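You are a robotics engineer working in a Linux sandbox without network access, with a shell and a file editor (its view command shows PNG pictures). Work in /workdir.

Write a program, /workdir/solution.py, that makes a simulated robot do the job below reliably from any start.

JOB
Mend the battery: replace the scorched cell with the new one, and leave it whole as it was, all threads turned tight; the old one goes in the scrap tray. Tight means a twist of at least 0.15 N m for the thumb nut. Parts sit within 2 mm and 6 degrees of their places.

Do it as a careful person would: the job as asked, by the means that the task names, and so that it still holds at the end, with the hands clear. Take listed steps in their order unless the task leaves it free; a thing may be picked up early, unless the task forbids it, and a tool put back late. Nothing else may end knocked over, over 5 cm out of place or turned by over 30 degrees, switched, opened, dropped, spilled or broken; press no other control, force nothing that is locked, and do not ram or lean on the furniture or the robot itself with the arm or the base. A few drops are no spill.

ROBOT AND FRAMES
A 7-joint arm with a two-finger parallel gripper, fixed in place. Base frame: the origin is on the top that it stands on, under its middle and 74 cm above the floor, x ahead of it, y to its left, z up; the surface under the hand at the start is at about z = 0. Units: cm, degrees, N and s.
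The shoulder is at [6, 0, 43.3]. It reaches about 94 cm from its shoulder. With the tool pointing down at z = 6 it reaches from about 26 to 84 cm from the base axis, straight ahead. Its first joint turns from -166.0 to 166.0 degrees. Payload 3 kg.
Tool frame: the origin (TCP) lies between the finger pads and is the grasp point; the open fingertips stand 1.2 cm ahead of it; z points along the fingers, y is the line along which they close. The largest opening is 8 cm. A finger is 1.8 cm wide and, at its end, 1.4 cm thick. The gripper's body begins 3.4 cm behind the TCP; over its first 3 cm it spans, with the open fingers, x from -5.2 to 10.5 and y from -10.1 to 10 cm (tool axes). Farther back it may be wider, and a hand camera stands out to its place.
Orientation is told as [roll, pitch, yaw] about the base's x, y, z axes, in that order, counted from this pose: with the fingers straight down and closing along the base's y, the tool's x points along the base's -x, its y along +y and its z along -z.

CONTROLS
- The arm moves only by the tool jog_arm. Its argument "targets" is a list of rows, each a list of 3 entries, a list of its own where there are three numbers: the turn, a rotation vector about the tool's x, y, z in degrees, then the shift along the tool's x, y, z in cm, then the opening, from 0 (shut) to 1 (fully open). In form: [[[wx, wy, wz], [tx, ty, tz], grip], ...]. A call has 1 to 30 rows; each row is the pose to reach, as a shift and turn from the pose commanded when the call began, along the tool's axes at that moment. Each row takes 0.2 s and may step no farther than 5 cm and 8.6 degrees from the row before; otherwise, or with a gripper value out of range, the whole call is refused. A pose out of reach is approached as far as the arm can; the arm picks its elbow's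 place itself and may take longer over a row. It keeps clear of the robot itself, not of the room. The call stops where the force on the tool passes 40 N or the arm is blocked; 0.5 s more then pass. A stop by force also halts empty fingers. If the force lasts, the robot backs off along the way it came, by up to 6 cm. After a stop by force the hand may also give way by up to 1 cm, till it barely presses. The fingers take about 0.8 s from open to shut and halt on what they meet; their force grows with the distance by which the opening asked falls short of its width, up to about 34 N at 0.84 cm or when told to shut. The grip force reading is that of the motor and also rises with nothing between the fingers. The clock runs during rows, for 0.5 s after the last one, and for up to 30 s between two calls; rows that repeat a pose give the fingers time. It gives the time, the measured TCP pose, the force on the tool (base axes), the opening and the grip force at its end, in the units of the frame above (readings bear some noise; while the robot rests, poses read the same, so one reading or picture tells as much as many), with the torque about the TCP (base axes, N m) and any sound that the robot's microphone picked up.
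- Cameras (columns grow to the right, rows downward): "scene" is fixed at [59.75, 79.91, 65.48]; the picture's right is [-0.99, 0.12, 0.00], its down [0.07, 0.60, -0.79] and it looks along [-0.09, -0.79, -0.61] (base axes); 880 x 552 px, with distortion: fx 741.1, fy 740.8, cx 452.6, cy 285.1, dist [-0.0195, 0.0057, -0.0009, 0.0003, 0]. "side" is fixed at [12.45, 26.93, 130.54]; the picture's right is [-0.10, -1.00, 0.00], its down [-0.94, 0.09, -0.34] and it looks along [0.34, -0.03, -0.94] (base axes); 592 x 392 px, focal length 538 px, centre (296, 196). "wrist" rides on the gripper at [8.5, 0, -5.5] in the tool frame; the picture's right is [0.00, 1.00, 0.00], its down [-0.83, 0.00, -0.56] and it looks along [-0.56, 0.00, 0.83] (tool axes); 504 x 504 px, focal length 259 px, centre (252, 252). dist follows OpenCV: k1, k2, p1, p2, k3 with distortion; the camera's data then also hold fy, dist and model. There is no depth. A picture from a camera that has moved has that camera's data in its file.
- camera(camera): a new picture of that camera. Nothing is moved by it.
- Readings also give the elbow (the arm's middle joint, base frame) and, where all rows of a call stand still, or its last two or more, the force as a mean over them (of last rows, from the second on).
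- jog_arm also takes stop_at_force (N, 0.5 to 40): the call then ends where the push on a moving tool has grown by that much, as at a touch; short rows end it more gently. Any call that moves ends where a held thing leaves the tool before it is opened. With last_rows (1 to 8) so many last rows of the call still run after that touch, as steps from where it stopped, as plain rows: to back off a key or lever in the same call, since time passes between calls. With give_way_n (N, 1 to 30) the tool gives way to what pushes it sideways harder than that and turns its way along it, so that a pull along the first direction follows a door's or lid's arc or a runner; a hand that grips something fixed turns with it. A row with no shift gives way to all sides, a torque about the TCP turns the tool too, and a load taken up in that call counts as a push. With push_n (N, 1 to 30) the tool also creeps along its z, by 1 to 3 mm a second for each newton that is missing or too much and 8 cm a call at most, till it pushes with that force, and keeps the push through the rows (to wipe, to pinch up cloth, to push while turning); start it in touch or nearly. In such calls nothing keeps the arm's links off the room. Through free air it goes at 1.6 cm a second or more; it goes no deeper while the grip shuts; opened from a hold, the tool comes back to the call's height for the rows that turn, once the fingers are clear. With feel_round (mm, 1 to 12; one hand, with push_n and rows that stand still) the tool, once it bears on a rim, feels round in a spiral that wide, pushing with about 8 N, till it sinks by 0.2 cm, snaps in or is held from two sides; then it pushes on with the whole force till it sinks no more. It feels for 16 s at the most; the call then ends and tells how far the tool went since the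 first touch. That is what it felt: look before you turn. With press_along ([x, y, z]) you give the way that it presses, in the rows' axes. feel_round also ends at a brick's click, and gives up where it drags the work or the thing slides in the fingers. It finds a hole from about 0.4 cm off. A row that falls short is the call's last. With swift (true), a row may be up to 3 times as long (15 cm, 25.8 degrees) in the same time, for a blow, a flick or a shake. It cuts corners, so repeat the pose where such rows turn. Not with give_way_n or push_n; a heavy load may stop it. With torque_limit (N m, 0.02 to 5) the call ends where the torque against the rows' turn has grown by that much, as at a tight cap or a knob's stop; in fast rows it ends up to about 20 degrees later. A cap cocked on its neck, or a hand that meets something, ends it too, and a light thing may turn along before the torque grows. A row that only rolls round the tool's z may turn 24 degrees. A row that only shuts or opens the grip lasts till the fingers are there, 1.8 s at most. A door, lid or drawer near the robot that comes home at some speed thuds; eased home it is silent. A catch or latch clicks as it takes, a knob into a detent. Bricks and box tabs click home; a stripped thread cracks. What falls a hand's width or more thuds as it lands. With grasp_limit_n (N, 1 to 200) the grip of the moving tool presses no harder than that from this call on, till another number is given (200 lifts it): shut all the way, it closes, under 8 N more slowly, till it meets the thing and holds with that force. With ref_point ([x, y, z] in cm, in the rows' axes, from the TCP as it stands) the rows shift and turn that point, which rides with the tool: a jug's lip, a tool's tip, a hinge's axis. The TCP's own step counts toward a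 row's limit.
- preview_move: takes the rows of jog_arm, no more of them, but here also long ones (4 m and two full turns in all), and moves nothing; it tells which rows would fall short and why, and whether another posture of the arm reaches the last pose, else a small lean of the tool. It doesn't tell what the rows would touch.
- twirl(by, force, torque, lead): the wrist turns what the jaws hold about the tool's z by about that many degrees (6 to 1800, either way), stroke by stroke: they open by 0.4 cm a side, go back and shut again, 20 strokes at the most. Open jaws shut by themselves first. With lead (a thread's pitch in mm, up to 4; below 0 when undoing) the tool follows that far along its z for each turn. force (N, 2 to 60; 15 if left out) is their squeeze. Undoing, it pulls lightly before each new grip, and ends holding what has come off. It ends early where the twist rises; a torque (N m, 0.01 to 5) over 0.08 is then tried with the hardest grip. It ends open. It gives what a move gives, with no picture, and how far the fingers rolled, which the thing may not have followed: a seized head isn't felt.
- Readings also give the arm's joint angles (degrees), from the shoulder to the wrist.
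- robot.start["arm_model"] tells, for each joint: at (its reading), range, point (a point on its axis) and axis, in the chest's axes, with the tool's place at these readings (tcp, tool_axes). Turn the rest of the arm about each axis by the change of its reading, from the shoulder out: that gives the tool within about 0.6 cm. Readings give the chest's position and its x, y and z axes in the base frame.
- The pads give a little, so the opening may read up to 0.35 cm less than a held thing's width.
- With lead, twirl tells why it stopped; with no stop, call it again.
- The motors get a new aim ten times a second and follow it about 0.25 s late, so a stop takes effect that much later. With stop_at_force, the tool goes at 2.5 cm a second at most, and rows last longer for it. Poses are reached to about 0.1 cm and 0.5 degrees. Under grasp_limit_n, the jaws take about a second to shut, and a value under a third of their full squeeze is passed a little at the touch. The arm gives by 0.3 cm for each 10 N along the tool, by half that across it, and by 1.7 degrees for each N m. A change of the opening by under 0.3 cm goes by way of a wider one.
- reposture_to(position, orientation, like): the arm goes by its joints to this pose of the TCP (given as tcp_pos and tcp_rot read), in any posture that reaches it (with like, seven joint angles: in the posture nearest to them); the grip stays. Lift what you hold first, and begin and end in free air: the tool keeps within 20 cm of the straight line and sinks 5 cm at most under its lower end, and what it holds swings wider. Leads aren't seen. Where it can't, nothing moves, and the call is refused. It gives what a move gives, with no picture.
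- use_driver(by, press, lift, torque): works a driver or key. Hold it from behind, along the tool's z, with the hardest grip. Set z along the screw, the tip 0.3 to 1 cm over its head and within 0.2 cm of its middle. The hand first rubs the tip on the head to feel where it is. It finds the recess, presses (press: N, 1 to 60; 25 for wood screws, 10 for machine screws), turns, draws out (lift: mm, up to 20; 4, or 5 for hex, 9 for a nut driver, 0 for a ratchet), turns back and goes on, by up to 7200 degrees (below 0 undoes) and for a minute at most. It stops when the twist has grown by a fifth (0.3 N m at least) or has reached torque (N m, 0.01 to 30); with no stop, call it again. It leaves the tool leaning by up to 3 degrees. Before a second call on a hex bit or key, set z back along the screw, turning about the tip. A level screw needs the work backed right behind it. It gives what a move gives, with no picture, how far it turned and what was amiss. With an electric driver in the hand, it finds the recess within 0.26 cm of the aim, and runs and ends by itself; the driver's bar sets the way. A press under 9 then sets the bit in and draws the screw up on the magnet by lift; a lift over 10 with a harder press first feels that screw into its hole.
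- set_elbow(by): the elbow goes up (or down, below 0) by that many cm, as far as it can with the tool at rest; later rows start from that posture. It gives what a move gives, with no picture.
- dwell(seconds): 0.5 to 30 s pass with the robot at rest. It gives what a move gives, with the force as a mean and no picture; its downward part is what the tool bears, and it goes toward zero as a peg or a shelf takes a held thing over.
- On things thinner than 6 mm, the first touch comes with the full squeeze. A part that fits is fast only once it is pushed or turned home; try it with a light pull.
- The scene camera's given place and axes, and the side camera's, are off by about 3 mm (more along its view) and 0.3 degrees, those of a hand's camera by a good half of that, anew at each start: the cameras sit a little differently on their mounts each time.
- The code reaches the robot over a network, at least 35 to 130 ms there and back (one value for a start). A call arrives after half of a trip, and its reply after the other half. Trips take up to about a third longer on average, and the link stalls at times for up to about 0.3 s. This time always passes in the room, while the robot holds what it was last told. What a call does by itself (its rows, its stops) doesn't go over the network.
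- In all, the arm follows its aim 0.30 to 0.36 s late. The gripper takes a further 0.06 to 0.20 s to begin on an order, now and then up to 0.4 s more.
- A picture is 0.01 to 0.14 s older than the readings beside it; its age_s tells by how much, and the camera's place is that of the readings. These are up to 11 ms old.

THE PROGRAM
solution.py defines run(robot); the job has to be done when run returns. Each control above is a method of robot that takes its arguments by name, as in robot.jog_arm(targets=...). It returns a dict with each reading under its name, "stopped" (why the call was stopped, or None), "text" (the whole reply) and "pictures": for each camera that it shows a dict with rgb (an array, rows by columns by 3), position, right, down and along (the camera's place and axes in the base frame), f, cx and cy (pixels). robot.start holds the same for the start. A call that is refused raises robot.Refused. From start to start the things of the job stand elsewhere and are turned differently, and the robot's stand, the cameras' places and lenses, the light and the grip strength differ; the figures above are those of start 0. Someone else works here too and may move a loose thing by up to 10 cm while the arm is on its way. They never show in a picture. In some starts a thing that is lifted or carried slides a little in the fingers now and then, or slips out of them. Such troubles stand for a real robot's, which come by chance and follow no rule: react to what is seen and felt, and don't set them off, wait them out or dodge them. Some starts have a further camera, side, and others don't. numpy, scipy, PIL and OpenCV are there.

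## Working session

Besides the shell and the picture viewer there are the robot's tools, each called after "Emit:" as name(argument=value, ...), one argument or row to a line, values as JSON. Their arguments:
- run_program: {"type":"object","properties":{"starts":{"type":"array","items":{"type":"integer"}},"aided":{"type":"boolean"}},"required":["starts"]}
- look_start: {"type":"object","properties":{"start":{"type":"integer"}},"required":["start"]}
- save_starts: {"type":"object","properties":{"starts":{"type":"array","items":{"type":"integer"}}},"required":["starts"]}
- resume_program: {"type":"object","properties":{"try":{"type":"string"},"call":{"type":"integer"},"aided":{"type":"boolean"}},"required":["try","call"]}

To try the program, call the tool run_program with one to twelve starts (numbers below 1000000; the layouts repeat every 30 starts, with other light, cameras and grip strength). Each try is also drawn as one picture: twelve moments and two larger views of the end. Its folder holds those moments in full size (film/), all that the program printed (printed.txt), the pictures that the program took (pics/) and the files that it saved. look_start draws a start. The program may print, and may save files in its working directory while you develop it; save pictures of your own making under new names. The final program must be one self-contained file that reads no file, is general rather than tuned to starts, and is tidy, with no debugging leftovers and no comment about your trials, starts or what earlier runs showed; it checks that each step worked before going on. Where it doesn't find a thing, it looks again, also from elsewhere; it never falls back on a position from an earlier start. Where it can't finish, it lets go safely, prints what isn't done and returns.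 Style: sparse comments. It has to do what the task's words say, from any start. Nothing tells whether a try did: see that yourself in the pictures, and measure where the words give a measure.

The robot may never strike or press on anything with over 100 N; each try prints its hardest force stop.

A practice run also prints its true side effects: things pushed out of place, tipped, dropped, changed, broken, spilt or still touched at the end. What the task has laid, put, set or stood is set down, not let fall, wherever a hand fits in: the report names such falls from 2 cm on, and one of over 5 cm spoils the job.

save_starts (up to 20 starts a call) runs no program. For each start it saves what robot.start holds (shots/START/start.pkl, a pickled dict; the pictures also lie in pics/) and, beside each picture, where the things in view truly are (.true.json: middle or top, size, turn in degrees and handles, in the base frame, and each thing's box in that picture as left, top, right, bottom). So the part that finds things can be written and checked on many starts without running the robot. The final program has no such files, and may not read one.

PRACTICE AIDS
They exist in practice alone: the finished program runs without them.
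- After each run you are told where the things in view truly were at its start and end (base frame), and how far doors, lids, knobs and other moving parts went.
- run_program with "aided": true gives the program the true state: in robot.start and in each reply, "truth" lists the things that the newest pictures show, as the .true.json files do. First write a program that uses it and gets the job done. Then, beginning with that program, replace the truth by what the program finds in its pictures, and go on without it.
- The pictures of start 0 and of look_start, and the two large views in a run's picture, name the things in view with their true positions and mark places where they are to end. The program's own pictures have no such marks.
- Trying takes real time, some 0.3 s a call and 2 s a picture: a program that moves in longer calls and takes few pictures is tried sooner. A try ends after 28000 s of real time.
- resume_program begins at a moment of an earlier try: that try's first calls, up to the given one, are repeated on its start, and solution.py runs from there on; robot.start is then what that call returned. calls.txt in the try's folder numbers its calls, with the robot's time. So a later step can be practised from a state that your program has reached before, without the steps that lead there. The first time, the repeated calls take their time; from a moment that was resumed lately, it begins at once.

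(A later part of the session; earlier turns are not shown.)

```bash
cd /workdir && ls && ls runs | tail -20 && wc -l src/*.py && cat mk.sh
```

```text
col.py
dev.py
explib.py
held.py
hv.py
lg.sh
mk.sh
pics
replay.py
runs
shots
solution.py
src
src_v1
start0
t1.py
t2.py
t3.py
t4.py
t5.py
t6.py
util.py
view
012_start3
012_start5
012_start6
012_start7
012_start8
012_start9
013_start5
014_start5
015_start0
015_start10
015_start11
015_start12
015_start13
015_start14
015_start15
015_start16
015_start17
015_start2
015_start4
015_start7
  195 src/a_geometry.py
  343 src/b_vision.py
  194 src/c_arm.py
  326 src/d_bench.py
  282 src/e_hand.py
  260 src/f_job.py
   61 src/z_dev.py
 1661 total
cd /workdir; cat src/[a-y]_*.py > solution.py; if [ "$1" != final ]; then cat src/z_dev.py >> solution.py; fi; python3 -c "import ast;ast.parse(open('/workdir/solution.py').read())"
```

```bash
cd /workdir && cat src/a_geometry.py src/b_vision.py
```

```text
"""Mend the battery pack: open it, swap the scorched cell for the new one, and close it tight.

Lengths are in cm and angles in degrees. A pose is a 4 x 4 matrix in the base frame.
"""
import copy
import itertools
from collections import namedtuple
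from functools import lru_cache

import cv2
import numpy as np
from scipy.spatial.transform import Rotation

# ---------------------------------------------------------------- geometry

X, Y, Z = np.eye(3)
CORNERS = np.array(list(itertools.product((-1.0, 1.0), repeat=3)))
norm = np.linalg.norm


def pose(at=(0, 0, 0), turn=(0, 0, 0)):
    out = np.eye(4)
    out[:3, :3] = cv2.Rodrigues(np.radians(np.array(turn, float)))[0]
    out[:3, 3] = at
    return out


def inverse(t):
    out = np.eye(4)
    out[:3, :3] = t[:3, :3].T
    out[:3, 3] = -t[:3, :3].T @ t[:3, 3]
    return out


def apply(t, points):
    return np.asarray(points, float) @ t[:3, :3].T + t[:3, 3]


def turn_of(t):
    return Rotation.from_matrix(t[:3, :3]).as_rotvec(degrees=True)


def moved(t, shift=(0, 0, 0), turn=(0, 0, 0)):
    """The pose shifted along the base's axes and turned about its own origin."""
    out = pose(turn=turn) @ t
    out[:3, 3] = t[:3, 3] + shift
    return out


def at_height(t, z):
    return moved(t, (z - t[2, 3]) * Z)


def angle(a, b):
    return np.degrees(np.arctan2(norm(np.cross(a, b)), np.dot(a, b)))


def swing(a, b):
    """The shortest turn from direction a to direction b."""
    axis = np.cross(a, b)
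    return axis / max(norm(axis), 1e-9) * angle(a, b)


def bearing(v):
    return np.degrees(np.arctan2(v[1], v[0]))


def circle(n):
    a = np.arange(n) * 2 * np.pi / n
    return np.stack([np.cos(a), np.sin(a), 0 * a], 1)


# ---------------------------------------------------------------- shapes

Solid = namedtuple("Solid", "round at half colour")


def box(at, half, colour=None):
    return Solid(False, np.array(at, float), np.array(half, float), colour)


def rod(at, radius, half, colour=None):
    return Solid(True, np.array(at, float), np.array([radius, radius, half], float), colour)


BOARD_TOP, BOARD_HALF = 1.4, np.array([33.0, 16.5])
STUD_X, WELL_PITCH, HOLDER_TOP = 6.22, 2.15, 3.8
TRAY_FLOOR = 1.8
CELL_ENDS = [rod((0, 0, s * 3.21), 0.91, 0.04) for s in (-1, 1)]

SHAPES = {
    "jig": [box((0, 0, 2.02), (8.27, 2.77, 0.62), "beige")],
    "holder": [box((0, 0, 3.2), (7.42, 1.9, 0.6))] + [part for x in (-STUD_X, STUD_X) for part in (
        rod((x, 0, 7.05), 0.24, 3.25), rod((x, 0, 10.7), 0.25, 0.4, "steel"), rod((x, 0, 11.15), 0.16, 0.05, "steel"))],
    "cell": [rod((0, 0, 0), 0.91, 3.25, "green")],
    "new cell": [rod((0, 0, 0), 0.91, 3.25, "blue")] + CELL_ENDS,
    "old cell": [rod((0, 0, 0), 0.91, 3.25, "burnt")] + CELL_ENDS,
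    "plate": [box((0, 0, 0), (6.83, 1.2, 0.03), "green"), box((0, 0, 0.6), (1.4, 0.8, 0.57), "pale"),
              box((0, 0, -0.08), (6.7, 1.1, 0.05))],
    "cover": [box((0, 0, 0), (7.42, 1.89, 3.25), "beige")],
    "nut": [rod((0, 0, 0.235), 1.145, 0.475, "gold"), rod((0, 0, -0.475), 0.6, 0.235, "gold")],
    "ring": [rod((0, 0, 0), 1.45, 0.7, "beige")],
    "tray": [box((0, 0, -1.1), (5.7, 3.95, 0.2), "red")]
    + [box((0, s * 4.1, 0), (5.7, 0.15, 1.3), "red") for s in (-1, 1)]
    + [box((s * 5.85, 0, 0), (0.15, 3.95, 1.3), "red") for s in (-1, 1)],
}
HOLES = {
    "nut": [((0, 0, s * 0.71), 0.27) for s in (-1, 1)],
    "plate": [((s * STUD_X, 0, 0.03), 0.33) for s in (-1, 1)],
    "cover": [((s * STUD_X, 0, 3.25), 0.33) for s in (-1, 1)],
}


def hand_shape(opening):
    fingers = [box((0, s * (opening / 2 + y), z), half) for s in (-1, 1) for y, z, half in (
        (0.7, 0.1, (0.92, 0.7, 1.1)), (1.15, -1.6, (1.05, 0.85, 0.7)), (1.45, -3.0, (1.1, 1.35, 0.8)))]
    return fingers + [box((0, 0, -7), (2.3, 10.3, 3.6)), box((-4, 0, -6.3), (1.4, 1.8, 2.4)),
                      box((9.2, 0, -6.6), (2.0, 1.5, 2.1)), box((5, 0, -8.3), (3, 0.8, 1.4)),
                      box((0, 0, -17), (4.8, 4.8, 6.5)), box((0, -6, -13.5), (4.5, 3.5, 2.5))]


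def hull_points(solid):
    if solid.round:
        return solid.at + np.vstack([circle(16) + Z, circle(16) - Z]) * solid.half
    return solid.at + CORNERS * solid.half


@lru_cache(None)
def skin(kind):
    """Points about half a centimetre apart all over a shape."""
    out = []
    for s in SHAPES[kind]:
        steps = [np.linspace(-1, 1, int(h / 0.28) + 2) for h in s.half]
        if s.round:
            grid = np.vstack([circle(12) + z * Z for z in steps[2]] + [Z, -Z])
        else:
            grid = np.stack(np.meshgrid(*steps), -1).reshape(-1, 3)
            grid = grid[abs(grid).max(1) > 0.999]
        out.append(s.at + grid * s.half)
    return np.vstack(out)


class Thing:
    def __init__(self, kind, place, solids=None):
        self.kind, self.pose = kind, place
        self.solids = SHAPES[kind] if solids is None else solids

    @property
    def at(self):
        return self.pose[:3, 3]

    def posed(self, place):
        return Thing(self.kind, place, self.solids)

    def corners(self):
        return apply(self.pose, np.vstack([hull_points(s) for s in self.solids]))

    def points(self):
        return apply(self.pose, skin(self.kind))

    def bottom(self):
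        return self.corners()[:, 2].min()

    def distance(self, points):
        """How far the nearest of the points is from the thing; negative inside it."""
        local = apply(inverse(self.pose), points)
        least = np.inf
        for s in self.solids:
            d = abs(local - s.at)
            if s.round:
                d = np.stack([np.hypot(d[:, 0], d[:, 1]), d[:, 2]], 1) - s.half[1:]
            else:
                d = d - s.half
            least = (norm(np.maximum(d, 0), axis=1) + np.minimum(d.max(1), 0)).min(initial=least)
        return least

    def hides(self, eye, points, margin):
        back = inverse(self.pose)
        eye = apply(back, eye)
        ray = apply(back, points) - eye
        ray[abs(ray) < 1e-9] = 1e-9
        hidden = np.zeros(len(ray), bool)
        for s in self.solids:
            o, half = eye - s.at, s.half + margin
            a, b = (-half - o) / ray, (half - o) / ray
            enter, leave = np.minimum(a, b).max(1), np.maximum(a, b).min(1)
            if s.round:
                q = (ray[:, :2] ** 2).sum(1)
                mid = -(ray[:, :2] @ o[:2]) / q
                root = np.sqrt(np.maximum(mid ** 2 - (o[:2] @ o[:2] - half[0] ** 2) / q, 0))
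                enter, leave = np.maximum(enter, mid - root), np.minimum(leave, mid + root)
            hidden |= (enter < leave) & (enter < 1) & (leave > 0)
        return hidden


# ---------------------------------------------------------------- vision

# Tests on log(red / green), log(blue / green) and log brightness, all relative to white.
COLOURS = {
    "gold": lambda r, b, v: (b < -0.42) & (r > 0.06) & (r < 0.42),
    "red": lambda r, b, v: (r > 0.5) & (b > -0.33),
    "blue": lambda r, b, v: (r < -0.2) & (b > 0.15),
    "green": lambda r, b, v: (r < -0.27) & (b < -0.1),
    "beige": lambda r, b, v: (b > -0.2) & (r > -0.3) & (r < 0.14) & ((r - b > 0.04) | (b < -0.035)) & (v > -1.1),
    "steel": lambda r, b, v: (abs(r) < 0.15) & (b > -0.02) & (v > -0.6),
    "pale": lambda r, b, v: (r > -0.15) & (v > -0.9),
    "burnt": lambda r, b, v: ((b < -0.2) & (v < -0.55) | (v < -1.4) & (b < 0.03)) & (r < 0.6),
}
BOARD_TINT = np.array([-0.04, 0.04, -0.25])
NEAR = 0.5


class Picture:
    """A camera's picture with its geometry; `screens` are the parts of the robot that may be in the way."""

    def __init__(self, data, screens=()):
        self.rgb = np.asarray(data["rgb"], np.float32)
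        self.size = np.array(self.rgb.shape[1::-1])
        self.given = pose(data["position"])
        axes = np.column_stack([data["right"], data["down"], data["along"]])
        self.given[:3, :3] = Rotation.from_matrix(axes).as_matrix()
        self.pose = self.given
        self.focal = np.array([data["f"], data.get("fy", data["f"])])
        self.centre = np.array([data["cx"], data["cy"]]) - 0.5
        self.dist = data.get("dist")
        self.screens = list(screens)
        log = np.log(cv2.GaussianBlur(self.rgb, (0, 0), 0.7) + 6)
        self.tint = np.stack([log[..., 0] - log[..., 1], log[..., 2] - log[..., 1], log[..., 1]], -1)
        some = self.tint[::4, ::4][self.rgb[::4, ::4].min(2) < 250]
        self.white = np.median(some[some[:, 2] >= np.median(some[:, 2])], 0)
        self.masks = {}

    @property
    def eye(self):
        return self.pose[:3, 3]

    def mask(self, colour):
        if colour not in self.masks:
            self.masks[colour] = COLOURS[colour](*np.moveaxis(self.tint - self.white, -1, 0)).astype(np.float32)
        return self.masks[colour]

    def balance(self, board_points, things):
        """Takes white from the bare board."""
        points = board_points[self.shows(board_points, things, 0.5)]
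        if len(points) > 40:
            self.white = np.median(sample(self.tint, self.project(points)[None])[0], 0) - BOARD_TINT
            self.masks = {}

    def pixels(self, local):
        x, y = (local[..., i] / np.maximum(local[..., 2], NEAR) for i in (0, 1))
        if self.dist is not None:
            k1, k2, p1, p2, k3 = self.dist
            r = np.minimum(x * x + y * y, 2)
            gain = 1 + r * (k1 + r * (k2 + r * k3))
            x, y = (x * gain + 2 * p1 * x * y + p2 * (r + 2 * x * x),
                    y * gain + 2 * p2 * x * y + p1 * (r + 2 * y * y))
        return np.stack([x, y], -1) * self.focal + self.centre

    def project(self, points):
        return self.pixels(apply(inverse(self.pose), points))

    def ray(self, pixel):
        local = np.append((pixel - self.centre) / self.focal, 1)
        for _ in range(3):
            local[:2] += (pixel - self.pixels(local)) / self.focal
        return self.pose[:3, :3] @ local / norm(local)

    def on_level(self, pixel, z):
        ray = self.ray(pixel)
        return self.eye + ray * (z - self.eye[2]) / min(ray[2], -0.02)

    def scale(self, point):
        """Pixels per cm at a point."""
        return self.focal[0] / max(apply(inverse(self.pose), point)[2], NEAR)

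    def shows(self, points, things, margin):
        local = apply(inverse(self.pose), points)
        px = self.pixels(local)
        seen = (local[:, 2] > NEAR) & (px > 3).all(1) & (px < self.size - 4).all(1)
        for thing in self.screens + list(things):
            seen &= ~thing.hides(self.eye, points, margin)
        return seen

    def outlines(self, thing, colour=None):
        to_camera = inverse(self.pose) @ thing.pose
        out = []
        for solid in thing.solids:
            if colour in (None, solid.colour):
                local = apply(to_camera, hull_points(solid))
                front, behind = local[local[:, 2] > NEAR], local[local[:, 2] <= NEAR]
                if len(front):
                    cuts = [front + (b - front) * ((NEAR - front[:, 2:]) / (b[2] - front[:, 2:])) for b in behind]
                    px = self.pixels(np.vstack([front] + cuts))
                    out.append(cv2.convexHull(px.astype(np.float32))[:, 0])
        return out

    def covered(self, things, grow=0):
        area = np.zeros(self.rgb.shape[:2], np.uint8)
        for thing in things:
            fill(area, self.outlines(thing))
        return cv2.dilate(area, np.ones((2 * grow + 1,) * 2, np.uint8)) > 0


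def fill(area, outlines, origin=0, value=1):
    for outline in outlines:
        cv2.fillConvexPoly(area, np.round((outline - origin) * 16).astype(np.int32), value, shift=4)


def sample(image, px):
    px = px.astype(np.float32)
    return cv2.remap(image, px[..., 0], px[..., 1], cv2.INTER_LINEAR, borderMode=cv2.BORDER_REPLICATE)


def model_edges(thing, eye, step):
    """Yields the edges that face an eye, in the thing's frame: points, tangents, outline flags, solid."""
    for s in thing.solids:
        o = eye - s.at
        if s.colour is None:
            continue
        if s.round:
            radius, half = s.half[1:]
            ring = circle(max(12, int(6.3 * radius / step)))
            side = ring @ o > radius
            for end in (-1, 1):
                cap = end * o[2] > half
                keep = side | cap
                yield (s.at + ring * radius + end * half * Z)[keep], np.cross(Z, ring)[keep], (side != cap)[keep], s
            if np.hypot(*o[:2]) > 1.5 * radius:
                along = np.arange(-half + step, half - step / 2, step)[:, None] * Z
                for sign in (-1, 1):
                    a = np.arctan2(o[1], o[0]) + sign * np.arccos(radius / np.hypot(*o[:2]))
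                    yield s.at + radius * (np.cos(a) * X + np.sin(a) * Y) + along, Z, True, s
            continue
        for i, a, b in itertools.product(range(3), (-1, 1), (-1, 1)):
            j, k = (i + 1) % 3, (i + 2) % 3
            faces = int(a * o[j] > s.half[j]) + int(b * o[k] > s.half[k])
            if faces == 1 or faces == 2 and s.half.min() > 0.3:
                axis = np.eye(3)[i]
                points = np.arange(-s.half[i] + step, s.half[i] - step / 2, step)[:, None] * axis
                points[:, j], points[:, k] = a * s.half[j], b * s.half[k]
                yield s.at + points, axis, faces == 1, s
    for at, radius in HOLES.get(thing.kind, ()):
        if radius > step and (eye[2] - at[2]) * np.sign(at[2]) > 0.45 * norm(eye - at):
            ring = circle(int(12 * radius / step))
            yield at + ring * radius, np.cross(Z, ring), False, None


Matches = namedtuple("Matches", "points normals offsets weights")


def match_edges(picture, thing, others, span):
    """For points on the thing's edges, the likeliest picture edge within `span` pixels across each."""
    eye = apply(inverse(thing.pose), picture.eye)
    steps = np.arange(-span - 3, span + 3.1, 0.5)
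    found = [Matches(np.zeros((0, 3)), np.zeros((0, 2)), np.zeros(0), np.zeros(0))]
    for local, tangents, outline, solid in model_edges(thing, eye, 2.5 * norm(eye) / picture.focal[0]):
        points = apply(thing.pose, local)
        seen = picture.shows(points, others, -0.03) & ~thing.hides(picture.eye, points, -0.03)
        for screen in picture.screens:
            seen &= ~screen.hides(picture.eye, points, 0.1)
        if not seen.any():
            continue
        px = picture.project(points[seen])
        normals = (picture.project(apply(thing.pose, local + 0.01 * tangents)[seen]) - px)[:, ::-1] * (1, -1)
        normals /= np.maximum(norm(normals, axis=1, keepdims=True), 1e-9)
        if solid:
            inward = picture.project(apply(thing.pose, 0.98 * local[seen] + 0.02 * solid.at)) - px
            normals *= np.where((inward * normals).sum(1) > 0, -1, 1)[:, None]
        lines = px[:, None] + normals[:, None] * steps[:, None]
        profile = sample(picture.rgb, lines)
        slope = norm(profile[:, 7:-3] - profile[:, 3:-7], axis=2)
        left, mid, right = slope[:, :-2], slope[:, 1:-1], slope[:, 2:]
        merit = np.sqrt(mid) * (mid >= left) * (mid >= right)
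        if solid:
            inside = sample(picture.mask(solid.colour), lines)
            border = 0.15 + 0.85 * np.clip(inside[:, 1:-11] - 0.6 * inside[:, 12:], 0, 1)
            merit *= np.where(np.broadcast_to(outline, seen.shape)[seen, None], border, 0.7)
        rows, best = np.arange(len(px)), (merit * np.exp(-0.5 * (steps[6:-6] / span) ** 2)).argmax(1)
        left, mid, right = left[rows, best], mid[rows, best], right[rows, best]
        offset = steps[6:-6][best] + np.clip(0.25 * (right - left) / np.maximum(2 * mid - left - right, 1e-3), -1, 1)
        weights = np.clip(merit[rows, best] / 4 - 0.3, 0, 1)
        found.append(Matches(local[seen], normals, (px * normals).sum(1) + offset, weights))
    return Matches(*(np.concatenate(column) for column in zip(*found)))


def fit_edges(pictures, build, spread, others=(), spans=(7, 4, 2.5, 2)):
    """Fits the numbers x, expected within `spread` of zero, for which build(x) = (things, camera error)
    puts the things' edges on those of the pictures. Returns x and the share of edge points that agree."""
    spread = np.array(spread, float)
    x = np.zeros(len(spread))

    def misses(x, matches):
        things, error = build(x)
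        out = []
        for picture, i, m in matches:
            px = picture.pixels(apply(inverse(picture.pose @ error) @ things[i].pose, m.points))
            out.append((px * m.normals).sum(1) - m.offsets)
        return np.concatenate(out)

    for span in spans:
        things, error = build(x)
        matches = []
        for picture in pictures:
            view = copy.copy(picture)
            view.pose = picture.pose @ error
            for i, thing in enumerate(things):
                rest = things[:i] + things[i + 1:] + list(others)
                matches.append((picture, i, match_edges(view, thing, rest, span)))
        weights = np.concatenate([m.weights for _, _, m in matches])
        if len(weights) < 8:
            return x, 0.0
        miss = misses(x, matches)
        slopes = np.column_stack([(misses(x + d, matches) - miss) / 1e-3 for d in np.eye(len(x)) * 1e-3])
        for _ in range(5):
            w = 0.5 * weights / (1 + (miss / (0.25 * span)) ** 2)
            x = x - np.linalg.solve(slopes.T * w @ slopes + np.diag(spread ** -2),
                                    slopes.T @ (w * miss) + x / spread ** 2)
            miss = misses(x, matches)
    return x, np.mean((abs(miss) < 1.2) & (weights > 0.1))


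class Evidence:
    """What some pictures say for and against a kind of thing being at a pose, by its colour."""

    def __init__(self, kind, pictures, others):
        self.kind, self.pictures = kind, pictures
        self.colour = SHAPES[kind][0].colour
        alike = [t for t in others if t.kind in LOOK_ALIKE[self.colour]]
        self.votes = []
        for picture in pictures:
            mask = picture.mask(self.colour) > 0
            votes = np.where(mask, 1, np.where(picture.covered(list(others) + picture.screens), 0, -1))
            vague = picture.screens if self.colour in ("beige", "burnt") else []
            votes[picture.covered(alike + vague, 3)] = 0
            self.votes.append(votes.astype(np.int8))

    def count(self, place):
        """The areas, in square cm, that are for and against the pose, per picture."""
        thing = Thing(self.kind, place)
        out = np.zeros((len(self.pictures), 2))
        for row, picture, votes in zip(out, self.pictures, self.votes):
            outlines = picture.outlines(thing, self.colour)
            if outlines:
                px = np.vstack(outlines)
                lo, hi = (np.clip(v, 0, picture.size).astype(int) for v in (px.min(0), px.max(0) + 2))
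                part = votes[lo[1]:hi[1], lo[0]:hi[0]]
                if part.size:
                    area = np.zeros(part.shape, np.uint8)
                    fill(area, outlines, lo)
                    eye = apply(inverse(place), picture.eye)
                    before = [s for s in thing.solids if s.colour != self.colour and s.at @ (eye - s.at) > 0]
                    fill(area, picture.outlines(Thing(self.kind, place, before)), lo, 0)
                    part = part[area > 0]
                    row[:] = np.count_nonzero(part > 0), np.count_nonzero(part < 0)
                    row *= (1.3 * (picture.eye[2] - 4) / picture.focal[0]) ** 2
        return out

    def score(self, place):
        return (self.count(place) @ (1, -0.8)).sum()

    def share(self, place):
        pro, contra = self.count(place).sum(0)
        return pro / (pro + contra + 0.1)

    def blobs(self, z, least):
        """Patches of the colour of at least so many square cm: (area, place on level z, picture, pixel)."""
        out = []
        for picture, votes in zip(self.pictures, self.votes):
            clean = cv2.morphologyEx((votes > 0).astype(np.uint8), cv2.MORPH_OPEN, np.ones((3, 3), np.uint8))
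            _, _, stats, centres = cv2.connectedComponentsWithStats(clean)
            for pixels, centre in zip(stats[1:, cv2.CC_STAT_AREA], centres[1:]):
                at = picture.on_level(centre, z)
                area = pixels / picture.scale(at) ** 2
                if area > least and pixels > 20 and picture.ray(centre)[2] < -0.3:
                    out.append((area, at, picture, centre))
        return sorted(out, key=lambda blob: -blob[0])

    def centre(self, near):
        """The middle of the space around a point that the most pictures show in the colour."""
        steps = np.arange(-8, 8.1, 0.5)
        points = np.stack(np.meshgrid(near[0] + steps, near[1] + steps, np.arange(0.5, 17, 0.5)), -1).reshape(-1, 3)
        total = np.zeros(len(points))
        for picture, votes in zip(self.pictures, self.votes):
            seen = picture.shows(points, [], 0)
            column, row = np.round(picture.project(points[seen])).astype(int).T
            total[seen] += votes[row, column]
        return np.median(points[total == total.max()], 0) if total.max() > 1 else None

    def climb(self, place, moves, rounds=4):
        """Improves a pose by trying the moves, each a (shift, turn), both ways and ever smaller."""
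        best = self.score(place)
        for size in 0.5 ** np.arange(rounds):
            for _ in range(8):
                before = best
                for (shift, turn), sign in itertools.product(moves, (size, -size)):
                    trial = moved(place, sign * shift, sign * turn)
                    score = self.score(trial)
                    if score > best:
                        best, place = score, trial
                if best == before:
                    break
        return best, place


LOOK_ALIKE = {
    "gold": ("nut", "old cell", "leaflet"),
    "red": ("leaflet",),
    "blue": ("leaflet",),
    "green": ("cell", "old cell", "cover", "plate", "leaflet"),
    "beige": ("jig", "ring", "cover", "plate", "cell", "old cell", "new cell", "nut", "tray", "holder", "leaflet"),
    "burnt": ("holder", "cell", "plate", "nut", "ring", "jig", "cover", "leaflet"),
}
ON_LEVEL = [(0.8 * X, 0 * Z), (0.8 * Y, 0 * Z), (0 * Z, 10 * Z)]
ANY_WAY = ON_LEVEL + [(0.8 * Z, 0 * Z), (0 * Z, 10 * X), (0 * Z, 10 * Y)]


def refine(thing, pictures, others, spread, frame=np.eye(3), spans=(7, 4, 2.5, 2)):
    """Fits a thing's pose by its edges; `spread` bounds three shifts and three turns along `frame`."""
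    def place(x):
        return moved(thing.pose, frame @ x[:3], frame @ x[3:])

    x, quality = fit_edges(pictures, lambda x: ([thing.posed(place(x))], np.eye(4)), spread, others, spans)
    return place(x), quality


def white_ring(cell, pictures, end=1):
    """How plainly an end of a cell shows a white ring round a steel button: from -1 (not at all) to 1."""
    points = apply(cell.pose, np.vstack([circle(12) * 0.15, circle(12) * 0.6]) + 3.25 * end * Z)
    votes = []
    for picture in pictures:
        facing = np.cos(np.radians(angle(end * cell.pose[:3, 2], picture.eye - points[0])))
        if facing > 0.3 and picture.scale(points[0]) > 10 and picture.shows(points, [], 0).mean() > 0.8:
            tint = sample(picture.tint, picture.project(points)[None])[0]
            warmth = tint[:, 0] - tint[:, 1]
            votes.append(np.clip((np.percentile(warmth[12:], 70) - np.median(warmth[:12]) - 0.03) / 0.03, -1, 1))
    return np.mean(votes or [0])
```

```bash
cd /workdir && cat src/c_arm.py
```

```text
# ---------------------------------------------------------------- arm

DOWN = pose(turn=180 * Y)
SHOULDER = np.array([6.0, 0.0, 43.3])
FULL_OPENING = 8.0
YAW_RANGE = 150


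class Failure(Exception):
    """The job cannot go on."""


class Setback(Exception):
    """A step did not work and may be tried again."""


def tool_pose(at, yaw, lean=(0, 0, 0)):
    return pose(at, lean) @ pose(turn=yaw * Z) @ DOWN


def middle_yaw(at):
    return bearing(at - SHOULDER) + 45


def yaw_and_lean(tool):
    lean = swing(-Z, tool[:3, 2])
    yaw, middle = bearing(-(pose(turn=-lean) @ tool)[:3, 0]), middle_yaw(tool[:3, 3])
    return middle + (yaw - middle + 180) % 360 - 180, lean


def blend(a, b, shares):
    """Tool poses between two others, turning the way that the last joint allows."""
    (yaw_a, lean_a), (yaw_b, lean_b) = yaw_and_lean(a), yaw_and_lean(b)
    return [tool_pose((a + (b - a) * s)[:3, 3], yaw_a + (yaw_b - yaw_a) * s, lean_a + (lean_b - lean_a) * s)
            for s in shares]


def span_between(a, b):
    (yaw_a, lean_a), (yaw_b, lean_b) = yaw_and_lean(a), yaw_and_lean(b)
    return norm(b[:3, 3] - a[:3, 3]), abs(yaw_b - yaw_a) + norm(lean_b - lean_a)


def wrist_reach(tool):
    axis = tool[:3, 2]
    flange = tool[:3, 3] - 20.7 * axis - SHOULDER
    return np.hypot(norm(np.cross(flange, axis)) - 8.8, flange @ axis)


def within_reach(at, near=34.0, far=76.0):
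    out = (at - SHOULDER) * (1, 1, 0)
    return at + out * (np.clip(norm(out), near, far) / norm(out) - 1)


class Arm:
    def __init__(self, robot):
        self.robot, self.state = robot, robot.start
        self.model = {key: np.array(value, float) for key, value in robot.start["arm_model"].items()}
        self.chest = pose(robot.start["chest position"])
        self.aim = self.tool
        self.grip = min(1.0, self.opening / FULL_OPENING)
        self.held_width = None

    @property
    def tool(self):
        out = pose(self.state["tcp_pos"])
        out[:3, :3] = Rotation.from_euler("xyz", self.state["tcp_rot"], degrees=True).as_matrix()
        return out @ DOWN

    @property
    def opening(self):
        return self.state["opening"]

    @property
    def joints(self):
        return np.array(self.state["joint angles"])

    def chain(self, joints):
        t, points, axes = self.chest, [], []
        for point, axis, turn in zip(self.model["point"], self.model["axis"], joints - self.model["at"]):
            points.append(apply(t, point))
            axes.append(t[:3, :3] @ axis)
            t = t @ pose(point, axis * turn) @ pose(-point)
        tool = pose(self.model["tcp"])
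        tool[:3, :3] = self.model["tool_axes"].T
        return np.array(points), np.array(axes), t @ tool

    def posture(self, tool):
        """Joint angles for a tool pose with the elbow up, or None."""
        if not 21.3 < wrist_reach(tool) < 70.8:
            return None
        heading = bearing(tool[:3, 3] - SHOULDER)
        joints = np.array([heading, 25, 0, 120, 0, 35, heading - yaw_and_lean(tool)[0]])
        low, high = (self.model["range"] + (3, -3)).T
        ease = np.array([1, 1, 0.1, 1, 0.5, 1, 1])
        for _ in range(40):
            points, axes, now = self.chain(joints)
            miss = np.r_[tool[:3, 3] - now[:3, 3], 30 * np.radians(turn_of(tool @ inverse(now)))]
            if norm(miss) < 0.1:
                return joints
            slopes = np.hstack([np.cross(axes, now[:3, 3] - points), 30 * axes]).T
            step = np.degrees(ease * (slopes.T @ np.linalg.solve(slopes * ease @ slopes.T + np.eye(6), miss)))
            joints = np.clip(joints + step * min(1, 20 / abs(step).max()), low, high)
        return None

    def links(self, joints, slack=0.0):
        """The arm's links as rods, from the wrist back."""
        points, axes, tool = self.chain(joints)
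        shoulder, elbow, wrist, flange = points[[1, 3, 5, 6]]
        hinge, fore, side = axes[3:6]
        spans = [(flange - 17 * tool[:3, 2], flange, 5.5), (wrist - 5 * side, wrist + 13 * side, 5.5),
                 (wrist - 22 * fore + 7 * side, wrist + 9 * side, 4.5), (wrist - 42 * fore, wrist - 18 * fore, 7),
                 (elbow - 12 * hinge, elbow + 12 * hinge, 7), (shoulder, elbow, 12),
                 (shoulder * (1, 1, 0), shoulder + 6 * Z, 11)]
        return [Thing("arm", pose((a + b) / 2, swing(Z, b - a)), [rod((0, 0, 0), radius + slack, norm(b - a) / 2 + slack)])
                for a, b, radius in spans]

    def call(self, control, **arguments):
        try:
            self.state = getattr(self.robot, control)(**arguments)
        except self.robot.Refused as why:
            self.aim = self.tool
            raise Setback(f"the robot refused a move: {why}") from why
        stopped = self.state["stopped"] or ""
        if control in ("twirl", "reposture_to") or stopped or "out of reach" in self.state["text"]:
            self.aim = self.tool
        if self.held_width and (self.opening < self.held_width - 0.6 or "left the tool" in stopped):
            self.held_width = None
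            raise Setback("it slipped out of the fingers")
        return stopped

    def follow(self, path, **options):
        """Runs through the poses; says whether it got to the last one."""
        for first in range(0, len(path), 21):
            part = path[first:first + 21]
            steps = [inverse(self.aim) @ t for t in part]
            self.aim = part[-1]
            self.call("jog_arm", targets=[[turn_of(t).tolist(), t[:3, 3].tolist(), self.grip] for t in steps], **options)
            if self.aim is not part[-1]:
                return False
        return True

    def move(self, tool):
        far, turn = span_between(self.aim, tool)
        rows = int(max(far / (2.5 if self.held_width else 4), turn / 8)) + 1
        shares = [0.25 / rows] + [(i + 0.85) / rows for i in range(rows)] + [1, 1]
        if not self.follow(blend(self.aim, tool, shares)):
            far, turn = span_between(self.tool, tool)
            if self.state["stopped"] or far > 0.4 or turn > 2:
                raise Setback("the arm did not get to its place")

    def creep(self, tool, force, step=0.5):
        """Moves slowly till it feels a touch; says whether it went all the way without one."""
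        far, turn = span_between(self.aim, tool)
        rows = int(max(far / step, turn / 4)) + 1
        return self.follow(blend(self.aim, tool, np.arange(1, rows + 1) / rows), stop_at_force=force)

    def settle(self, tool, point=(0, 0, 0)):
        """Moves to a pose and trims it till the point, given in the tool's axes, is where it should be."""
        self.move(tool)
        for _ in range(3):
            shift, turn = apply(tool, point) - apply(self.tool, point), turn_of(tool @ inverse(self.tool))
            if norm(shift[:2]) < 0.06 and abs(shift[2]) < 0.12 and abs(turn).max() < 0.55:
                return
            self.aim = moved(self.aim, -0.45 * shift, -0.3 * turn)
            self.follow([tool, tool])

    def untwist(self):
        """Rolls the hand back from the last joint's stops; takes the usual posture again if the wrist has flipped."""
        off = self.joints[6] - self.model["range"][6].mean()
        yaw, lean = yaw_and_lean(self.aim)
        if norm(lean) > 15:
            return
        if abs(self.joints[4]) > 100:
            self.follow(blend(self.aim, at_height(self.aim, 40), np.linspace(0.1, 1, 14)))
            high = tool_pose(within_reach(self.aim[:3, 3], 42, 52), middle_yaw(self.aim[:3, 3]))
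            self.call("reposture_to", position=high[:3, 3].tolist(), orientation=[0, 0, yaw_and_lean(high)[0]],
                      like=self.posture(high).tolist())
        elif abs(off) > 90 and (middle_yaw(self.aim[:3, 3]) - yaw) * np.sign(off) % 360 > YAW_RANGE + 15:
            self.follow([self.aim @ pose(turn=-np.sign(off) * 15 * i * Z) for i in range(1, 8)])

    def jaws(self, opening, **options):
        self.grip, self.held_width = min(1.0, opening / FULL_OPENING), None
        self.follow([self.aim], **options)

    def picture(self, camera):
        return self.wrap(camera, self.robot.camera(camera=camera))

    def wrap(self, camera, reply):
        hand = hand_shape(self.opening)
        if camera == "wrist":
            return Picture(reply["pictures"][camera], [Thing("hand", self.tool, hand[:7])])
        return Picture(reply["pictures"][camera], [Thing("hand", self.tool, hand)] + self.links(self.joints, 2.0))
```

```bash
cd /workdir && cat src/d_bench.py
```

```text
# ---------------------------------------------------------------- what is where

SEAT = {"nut": 11.01, "cover": 7.05, "plate": 8.44, "new cell": 5.05, "old cell": 5.05, "cell": 5.05}
LEAST_PATCH = {"nut": 0.8, "cover": 12, "plate": 2.5, "new cell": 1.2, "old cell": 2.5, "ring": 2, "tray": 12}
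ROUND = ("nut", "new cell", "old cell", "ring")
# The ways in which a part can rest, as its own direction that then points up.
RESTS = {
    "nut": [Z, -Z, X, 0.66 * X + 0.75 * Z],
    "cover": [Z, -Z, Y, -Y, X, -X],
    "plate": [Z, -Z, 0.94 * Y + 0.33 * -Z, 0.94 * -Y + 0.33 * -Z],
    "new cell": [Z, X],
    "old cell": [Z, X],
    "tray": [Z],
}
FLAT, FREE = (0.5, 0.5, 0.001, 0.001, 0.001, 4), (0.5, 0.5, 0.5, 6, 6, 6)
BOARD_POINTS = np.array([(x, y, BOARD_TOP) for x in np.arange(-30, 31, 1.5) for y in np.arange(-15, 16, 1.5)])
OVER_ALL, OVER_PACK = 33.0, 14.5


def resting(thing, level=BOARD_TOP):
    return moved(thing.pose, (level - thing.bottom()) * Z)


def with_up(up):
    """The turn that makes a part's direction point up."""
    return pose(turn=180 * Y if up[2] < -0.999 else swing(up, Z))


def tilt(thing):
    return angle(thing.pose[:3, 2], Z)


class Bench:
    """The things on the work board, as far as the cameras tell."""

    def __init__(self, arm):
        self.arm = arm
        self.fixed_cameras = [name for name in arm.robot.start["pictures"] if name != "wrist"]
        self.errors, self.whites = {}, {}
        self.things, self.loose, self.lost = [], [], []
        self.frame = self.leaflet = self.held = None

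    def others(self, *left_out):
        return [t for t in self.things if t not in left_out and t not in self.lost]

    def evidence(self, thing, pictures):
        return Evidence(thing.kind, pictures, self.others(thing) + [self.leaflet])

    def spot(self, x, y, z):
        return apply(self.frame, (x, y, z))

    def on_board(self, points, margin=0.0):
        return (abs(apply(inverse(self.frame), points)[..., :2]) < BOARD_HALF - margin).all(-1)

    def ground(self, points, margin=0.0):
        return BOARD_TOP * self.on_board(points, margin)

    def look(self, camera="wrist"):
        picture = self.arm.picture(camera)
        picture.pose = picture.given @ self.errors.get(camera, np.eye(4))
        if self.frame is not None:
            picture.balance(apply(self.frame, BOARD_POINTS), self.things)
            picture.white[:2] = self.whites.setdefault(camera, picture.white[:2])
        return picture

    def look_from(self, at, yaw):
        self.travel(tool_pose(within_reach(at), yaw))
        return self.look()

    def look_at(self, at, height, yaw):
        """A list with a wrist picture of a point from about this height and side, if the hand gets there."""
        for z, turn in itertools.product((height, height + 4, height + 9, height + 16), (0, 25, -25)):
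            back = 0.6 * (z + 5.5 - at[2]) - 8.5
            tool = tool_pose(within_reach(apply(pose(at, (yaw + turn) * Z), (-back, 0, z - at[2]))), yaw + turn)
            if self.reaches(tool) and self.hand_fits(tool, self.arm.opening, margin=1.5):
                self.travel(tool)
                return [self.look()]
        return []

    def look_on(self):
        return [self.look(camera) for camera in self.fixed_cameras]

    # -- clearance

    def gap(self, thing, left_out=()):
        points = np.vstack([t.points() for t in self.others(self.held, *left_out)])
        return thing.distance(points[norm(points - thing.at, axis=1) < 19])

    def clears_ground(self, tool, opening):
        hand = hand_shape(opening)
        fingers, body = (Thing("hand", tool, part).corners() for part in (hand[:6], hand[6:]))
        return ((fingers[:, 2] - self.ground(fingers, -0.5)).min() > 0.08
                and (body[:, 2] - self.ground(body, -4.0)).min() > 0.5 and self.leaflet.distance(body) > 1)

    def hand_fits(self, tool, opening, target=None, margin=0.4):
        hand = hand_shape(opening)
        return (self.clears_ground(tool, opening) and self.gap(Thing("hand", tool, hand[6:]), [target]) > margin + 0.2
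                and self.gap(Thing("hand", tool, hand[:6]), [target]) > margin)

    def reaches(self, tool):
        """Whether the arm can take the pose with its wrist clear of everything."""
        yaw, lean = yaw_and_lean(tool)
        joints = self.arm.posture(tool) if abs(yaw - middle_yaw(tool[:3, 3])) < YAW_RANGE else None
        if joints is None or norm(lean) < 15:
            return joints is not None
        return all(link.bottom() > BOARD_TOP + 2.5 and self.leaflet.distance(link.corners()) > 2 and self.gap(link) > 2.5
                   for link in self.arm.links(joints)[:4])

    def can_lower(self, tool, opening, target, margin=0.4):
        return (all(21.5 < wrist_reach(at_height(tool, z)) < 70.5 for z in (tool[2, 3], 12, 19))
                and all(self.hand_fits(moved(tool, z * Z), opening, target, margin) for z in (0, 2, 4, 6))
                and self.reaches(tool) and self.reaches(at_height(tool, 16)))

    def travel(self, tool):
        """Goes up as far as needed, across, and down to the pose."""
        arm = self.arm
        arm.untwist()
        level = max(arm.aim[2, 3], tool[2, 3])
        if self.frame is not None:
            far, turn = span_between(arm.aim, tool)
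            way = blend(arm.aim, tool, np.linspace(0, 1, int(far / 1.5 + turn / 8) + 2))
            while level < 30 and not all(self.passes(at_height(t, level)) for t in way):
                level += 1
        for target in (at_height(arm.aim, level), at_height(tool, level), tool):
            far, turn = span_between(arm.aim, target)
            if far > 0.02 or turn > 0.1:
                arm.move(target)

    def passes(self, tool):
        if self.held:
            load = self.held.posed(tool @ self.in_hand)
            if load.bottom() < BOARD_TOP + 0.6 or self.gap(load) < 1.0:
                return False
        return self.hand_fits(tool, self.arm.opening, margin=1.2)

    # -- the first look

    def sight_pack(self, pictures):
        """The pose of a beige box with a gold nut on either end, standing on the grey board."""
        nuts, covers = Evidence("nut", pictures, []), Evidence("cover", pictures, [])
        blobs = [blob for blob in nuts.blobs(SEAT["nut"] + 0.3, 1.8) if blob[0] < 9]
        best, found = 0.72, None
        for (_, a, picture, _), (_, b, other, _) in itertools.combinations(blobs, 2):
            if picture is not other or abs(norm(a - b) - 2 * STUD_X) > 0.9:
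                continue
            middle = (a + b) / 2 * (1, 1, 0)
            along = (a - b) * np.sign(np.cos(np.radians(bearing(a - b) - middle_yaw(middle))))
            frame = pose(middle, bearing(along) * Z)
            around = apply(frame, BOARD_POINTS)
            around = around[picture.shows(around, [], 0)]
            if len(around) > 100:
                tint = sample(picture.tint, picture.project(around)[None])[0, :, :2]
                plain = np.mean(norm(tint - np.median(tint, 0), axis=1) < 0.05)
                merit = min(plain + 0.1, covers.share(frame @ pose(SEAT["cover"] * Z)))
                if merit > best:
                    best, found = merit, frame
        return found

    def find_pack(self):
        arm = self.arm
        arm.jaws(FULL_OPENING)
        arm.move(at_height(arm.aim, max(OVER_ALL, arm.aim[2, 3])))
        for heading in (None, 20, -25, 65, -70, 110):
            if heading is not None:
                self.travel(tool_pose(apply(pose(SHOULDER, heading * Z), (42, 0, -3)), heading))
            frame = self.sight_pack(self.look_on() + [self.look()])
            if frame is not None:
                frame = self.sight_pack([self.look_from(apply(frame, (-5, 0, OVER_ALL)), bearing(frame[:3, 0]))])
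            if frame is not None:
                return frame
        raise Failure("the battery was not found")

    def lay_out(self, frame):
        self.frame, self.yaw = frame, bearing(frame[:3, 0])
        self.jig, self.holder = Thing("jig", frame), Thing("holder", frame)
        self.cover = Thing("cover", frame @ pose(SEAT["cover"] * Z))
        self.nuts = [Thing("nut", frame @ pose((x, 0, SEAT["nut"]))) for x in (-STUD_X, STUD_X)]
        self.things = [self.jig, self.holder, self.cover] + self.nuts
        # The leaflet leans back from the board's long edge and faces the scene camera.
        self.front = np.sign(apply(inverse(frame), self.arm.robot.start["pictures"]["scene"]["position"])[1])
        self.leaflet = Thing("leaflet", frame @ pose(-17.8 * self.front * Y, 26 * self.front * X),
                             [box((0, -3 * self.front, 16), (28, 3, 16))])
        return self.things

    def survey(self):
        """Finds everything, and the cameras' errors on their mounts, from views all round the pack."""
        rough = self.find_pack()
        self.lay_out(rough)
        views = [self.look()]
        for x, y, z, turn in ((0, 0, 16, 0), (0, -3, 15, -90), (0, 0, 27, -90), (0, 0, 27, 90), (0, 3, 15, 90),
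                              (0, 0, 16, 155), (8, 0, 14.5, 0), (13, 0, 24, 0)):
            views.append(self.look_from(self.spot(x, y, z), self.yaw + turn))

        def build(x):
            return self.lay_out(rough @ pose((x[0], x[1], 0), x[2] * Z)), pose(x[3:6], x[6:])

        x, quality = fit_edges(views, build, [1, 1, 3] + [0.25] * 6, spans=(14, 9, 5, 2.5, 2))
        if quality < 0.55:
            raise Failure("the battery does not look as it should")
        _, self.errors["wrist"] = build(x)
        for view in views:
            view.pose = view.given @ self.errors["wrist"]
        self.travel(tool_pose(within_reach(self.spot(-12, 8 * self.front, 28)), self.yaw))
        views.append(self.look())
        for camera, view in zip(self.fixed_cameras, self.look_on()):
            x, _ = fit_edges([view], lambda x: (self.things, pose(turn=x)), [0.5] * 3, spans=(10, 6, 3, 2))
            self.errors[camera] = pose(turn=x)
            view.pose = view.given @ self.errors[camera]
            views.append(view)
        self.tray, self.new_cell = Thing("tray", self.frame), Thing("new cell", self.frame)
        for thing in (self.tray, self.new_cell):
            self.things.append(thing)
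            self.lose(thing)
        self.recheck(views)
        for _ in range(4):
            ring = Thing("ring", self.frame)
            if not self.spot_upright(ring, self.evidence(ring, views)):
                break
            self.things.append(ring)
        self.find_lost()

    # -- keeping track

    def spot_upright(self, thing, evidence, to_beat=0.0):
        """Moves the thing to where the pictures show it standing on the board, if they do."""
        height = BOARD_TOP + (thing.solids[0].half[2] if thing.kind != "tray" else 1.3)
        tried, found = [], False
        for _, at, _, _ in evidence.blobs(height, LEAST_PATCH[thing.kind]):
            if len(tried) == 4 or not self.on_board(at, -2) or any(norm(at - t) < 1.5 for t in tried):
                continue
            tried.append(at)
            seeds = [resting(thing.posed(pose(at, (bearing(thing.pose[:3, 0]) + turn) * Z)))
                     for turn in ((0,) if thing.kind in ROUND else range(-80, 90, 20))]
            score, place = evidence.climb(max(seeds, key=evidence.score), ON_LEVEL[:2 if thing.kind in ROUND else 3])
            if score > to_beat + LEAST_PATCH[thing.kind] and evidence.share(place) > 0.65:
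                to_beat, thing.pose, found = score, place, True
        return found

    def recheck(self, pictures):
        """Follows loose things that are no longer where they were; says whether any were."""
        changed = False
        for thing in self.loose:
            if thing is self.held:
                continue
            evidence = self.evidence(thing, pictures)
            pro, contra = (0, 0) if thing in self.lost else evidence.count(thing.pose).sum(0)
            if pro > 3 * contra + LEAST_PATCH[thing.kind]:
                continue
            if thing in (self.tray, self.new_cell) and thing.pose[2, 2] > 0.99 and self.spot_upright(
                    thing, evidence, max(0, pro - 0.8 * contra)):
                self.lost = [t for t in self.lost if t is not thing]
                changed = True
            elif contra > 1.5 * pro + 2 * LEAST_PATCH[thing.kind]:
                self.lost.append(thing)
                changed = True
        return changed

    def lose(self, thing):
        for group in (self.loose, self.lost):
            if thing not in group:
                group.append(thing)

    def find_lost(self):
        for thing in list(self.lost):
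            self.search(thing)

    def search(self, thing):
        """Looks for a thing that has fallen or been moved: where it last was, then all over the table."""
        self.arm.jaws(FULL_OPENING)
        sweep = [self.spot(x, y * self.front, 0) for x, y in ((-18, 0), (0, 0), (18, 0), (18, 20), (-8, 20), (-34, 0))]
        tried = []
        for at, turn in zip([thing.at * (1, 1, 0)] + sweep, itertools.cycle((0, 0, 90))):
            pictures = self.look_at(at, 28, self.yaw + turn) + self.look_on()
            for _, near, _, _ in self.evidence(thing, pictures).blobs(3.0, LEAST_PATCH[thing.kind])[:6]:
                if 22 < norm((near - SHOULDER)[:2]) < 100 and all(norm(near - t) > 4 for t in tried):
                    tried.append(near)
                    if self.examine(thing, near, pictures):
                        self.lost.remove(thing)
                        return
        raise Failure(f"the {thing.kind} was not found")

    def examine(self, thing, near, overview):
        """Takes close pictures from several sides and works out from them how the thing lies."""
        at = self.evidence(thing, overview).centre(near)
        height = 20 if at is None else at[2] + 6.5 + thing.solids[0].half.max() / 2
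        at, pictures = near if at is None else at, []
        for turn in (-75, 15, 105):
            pictures += self.look_at(at, height, self.yaw + turn)
        return self.locate(thing, at, pictures + [p for p in overview if p.eye[2] > 50][:1])

    def locate(self, thing, near, pictures):
        evidence, others = self.evidence(thing, pictures), self.others(thing)
        at = evidence.centre(near)
        if at is None:
            return False
        fits = []
        for up in RESTS[thing.kind]:
            yaws = [0] if thing.kind in ROUND and abs(up[2]) == 1 else range(0, 360, 15)
            seeds = [thing.posed(pose(at, (bearing(thing.pose[:3, 0]) + yaw) * Z) @ with_up(up)) for yaw in yaws]
            for spread, moves, places in ((FLAT, ON_LEVEL, [resting(seed, self.ground(at)) for seed in seeds]),
                                          (FREE, ANY_WAY, [seed.pose for seed in seeds])):
                _, place = evidence.climb(max(places, key=evidence.score), moves)
                place, quality = refine(thing.posed(place), pictures, others, spread)
                lying = thing.posed(place)
                propped = self.gap(lying, [thing]) < 0.5 or np.ptp(self.ground(lying.corners())) > 0
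                if spread is FLAT or propped:
                    fits.append((evidence.score(place), quality + 0.08 * (spread is FLAT) + 0.02 * up[2], place))
        most = max(LEAST_PATCH[thing.kind], *(score for score, _, _ in fits))
        score, quality, place = max(fits, key=lambda fit: fit[0] / most + fit[1])
        if score < 3 * LEAST_PATCH[thing.kind] or evidence.share(place) < 0.65 or quality < 0.45:
            return False
        if thing.kind not in ROUND and place[:3, 0] @ thing.pose[:3, 0] < 0:
            place = place @ pose(turn=180 * Z)
        thing.pose = place
        if thing.kind == "new cell":
            self.find_plus_end(thing, pictures)
        return True

    def find_plus_end(self, cell, pictures):
        if 45 < tilt(cell) < 135:
            pictures = [picture for end in (-1, 1) for picture in self.look_at(
                apply(cell.pose, 7 * end * Z), cell.at[2] + 5, bearing(-end * cell.pose[:3, 2]))]
        if white_ring(cell, pictures, -1) > white_ring(cell, pictures, 1):
            cell.pose = cell.pose @ pose(turn=180 * X)
```

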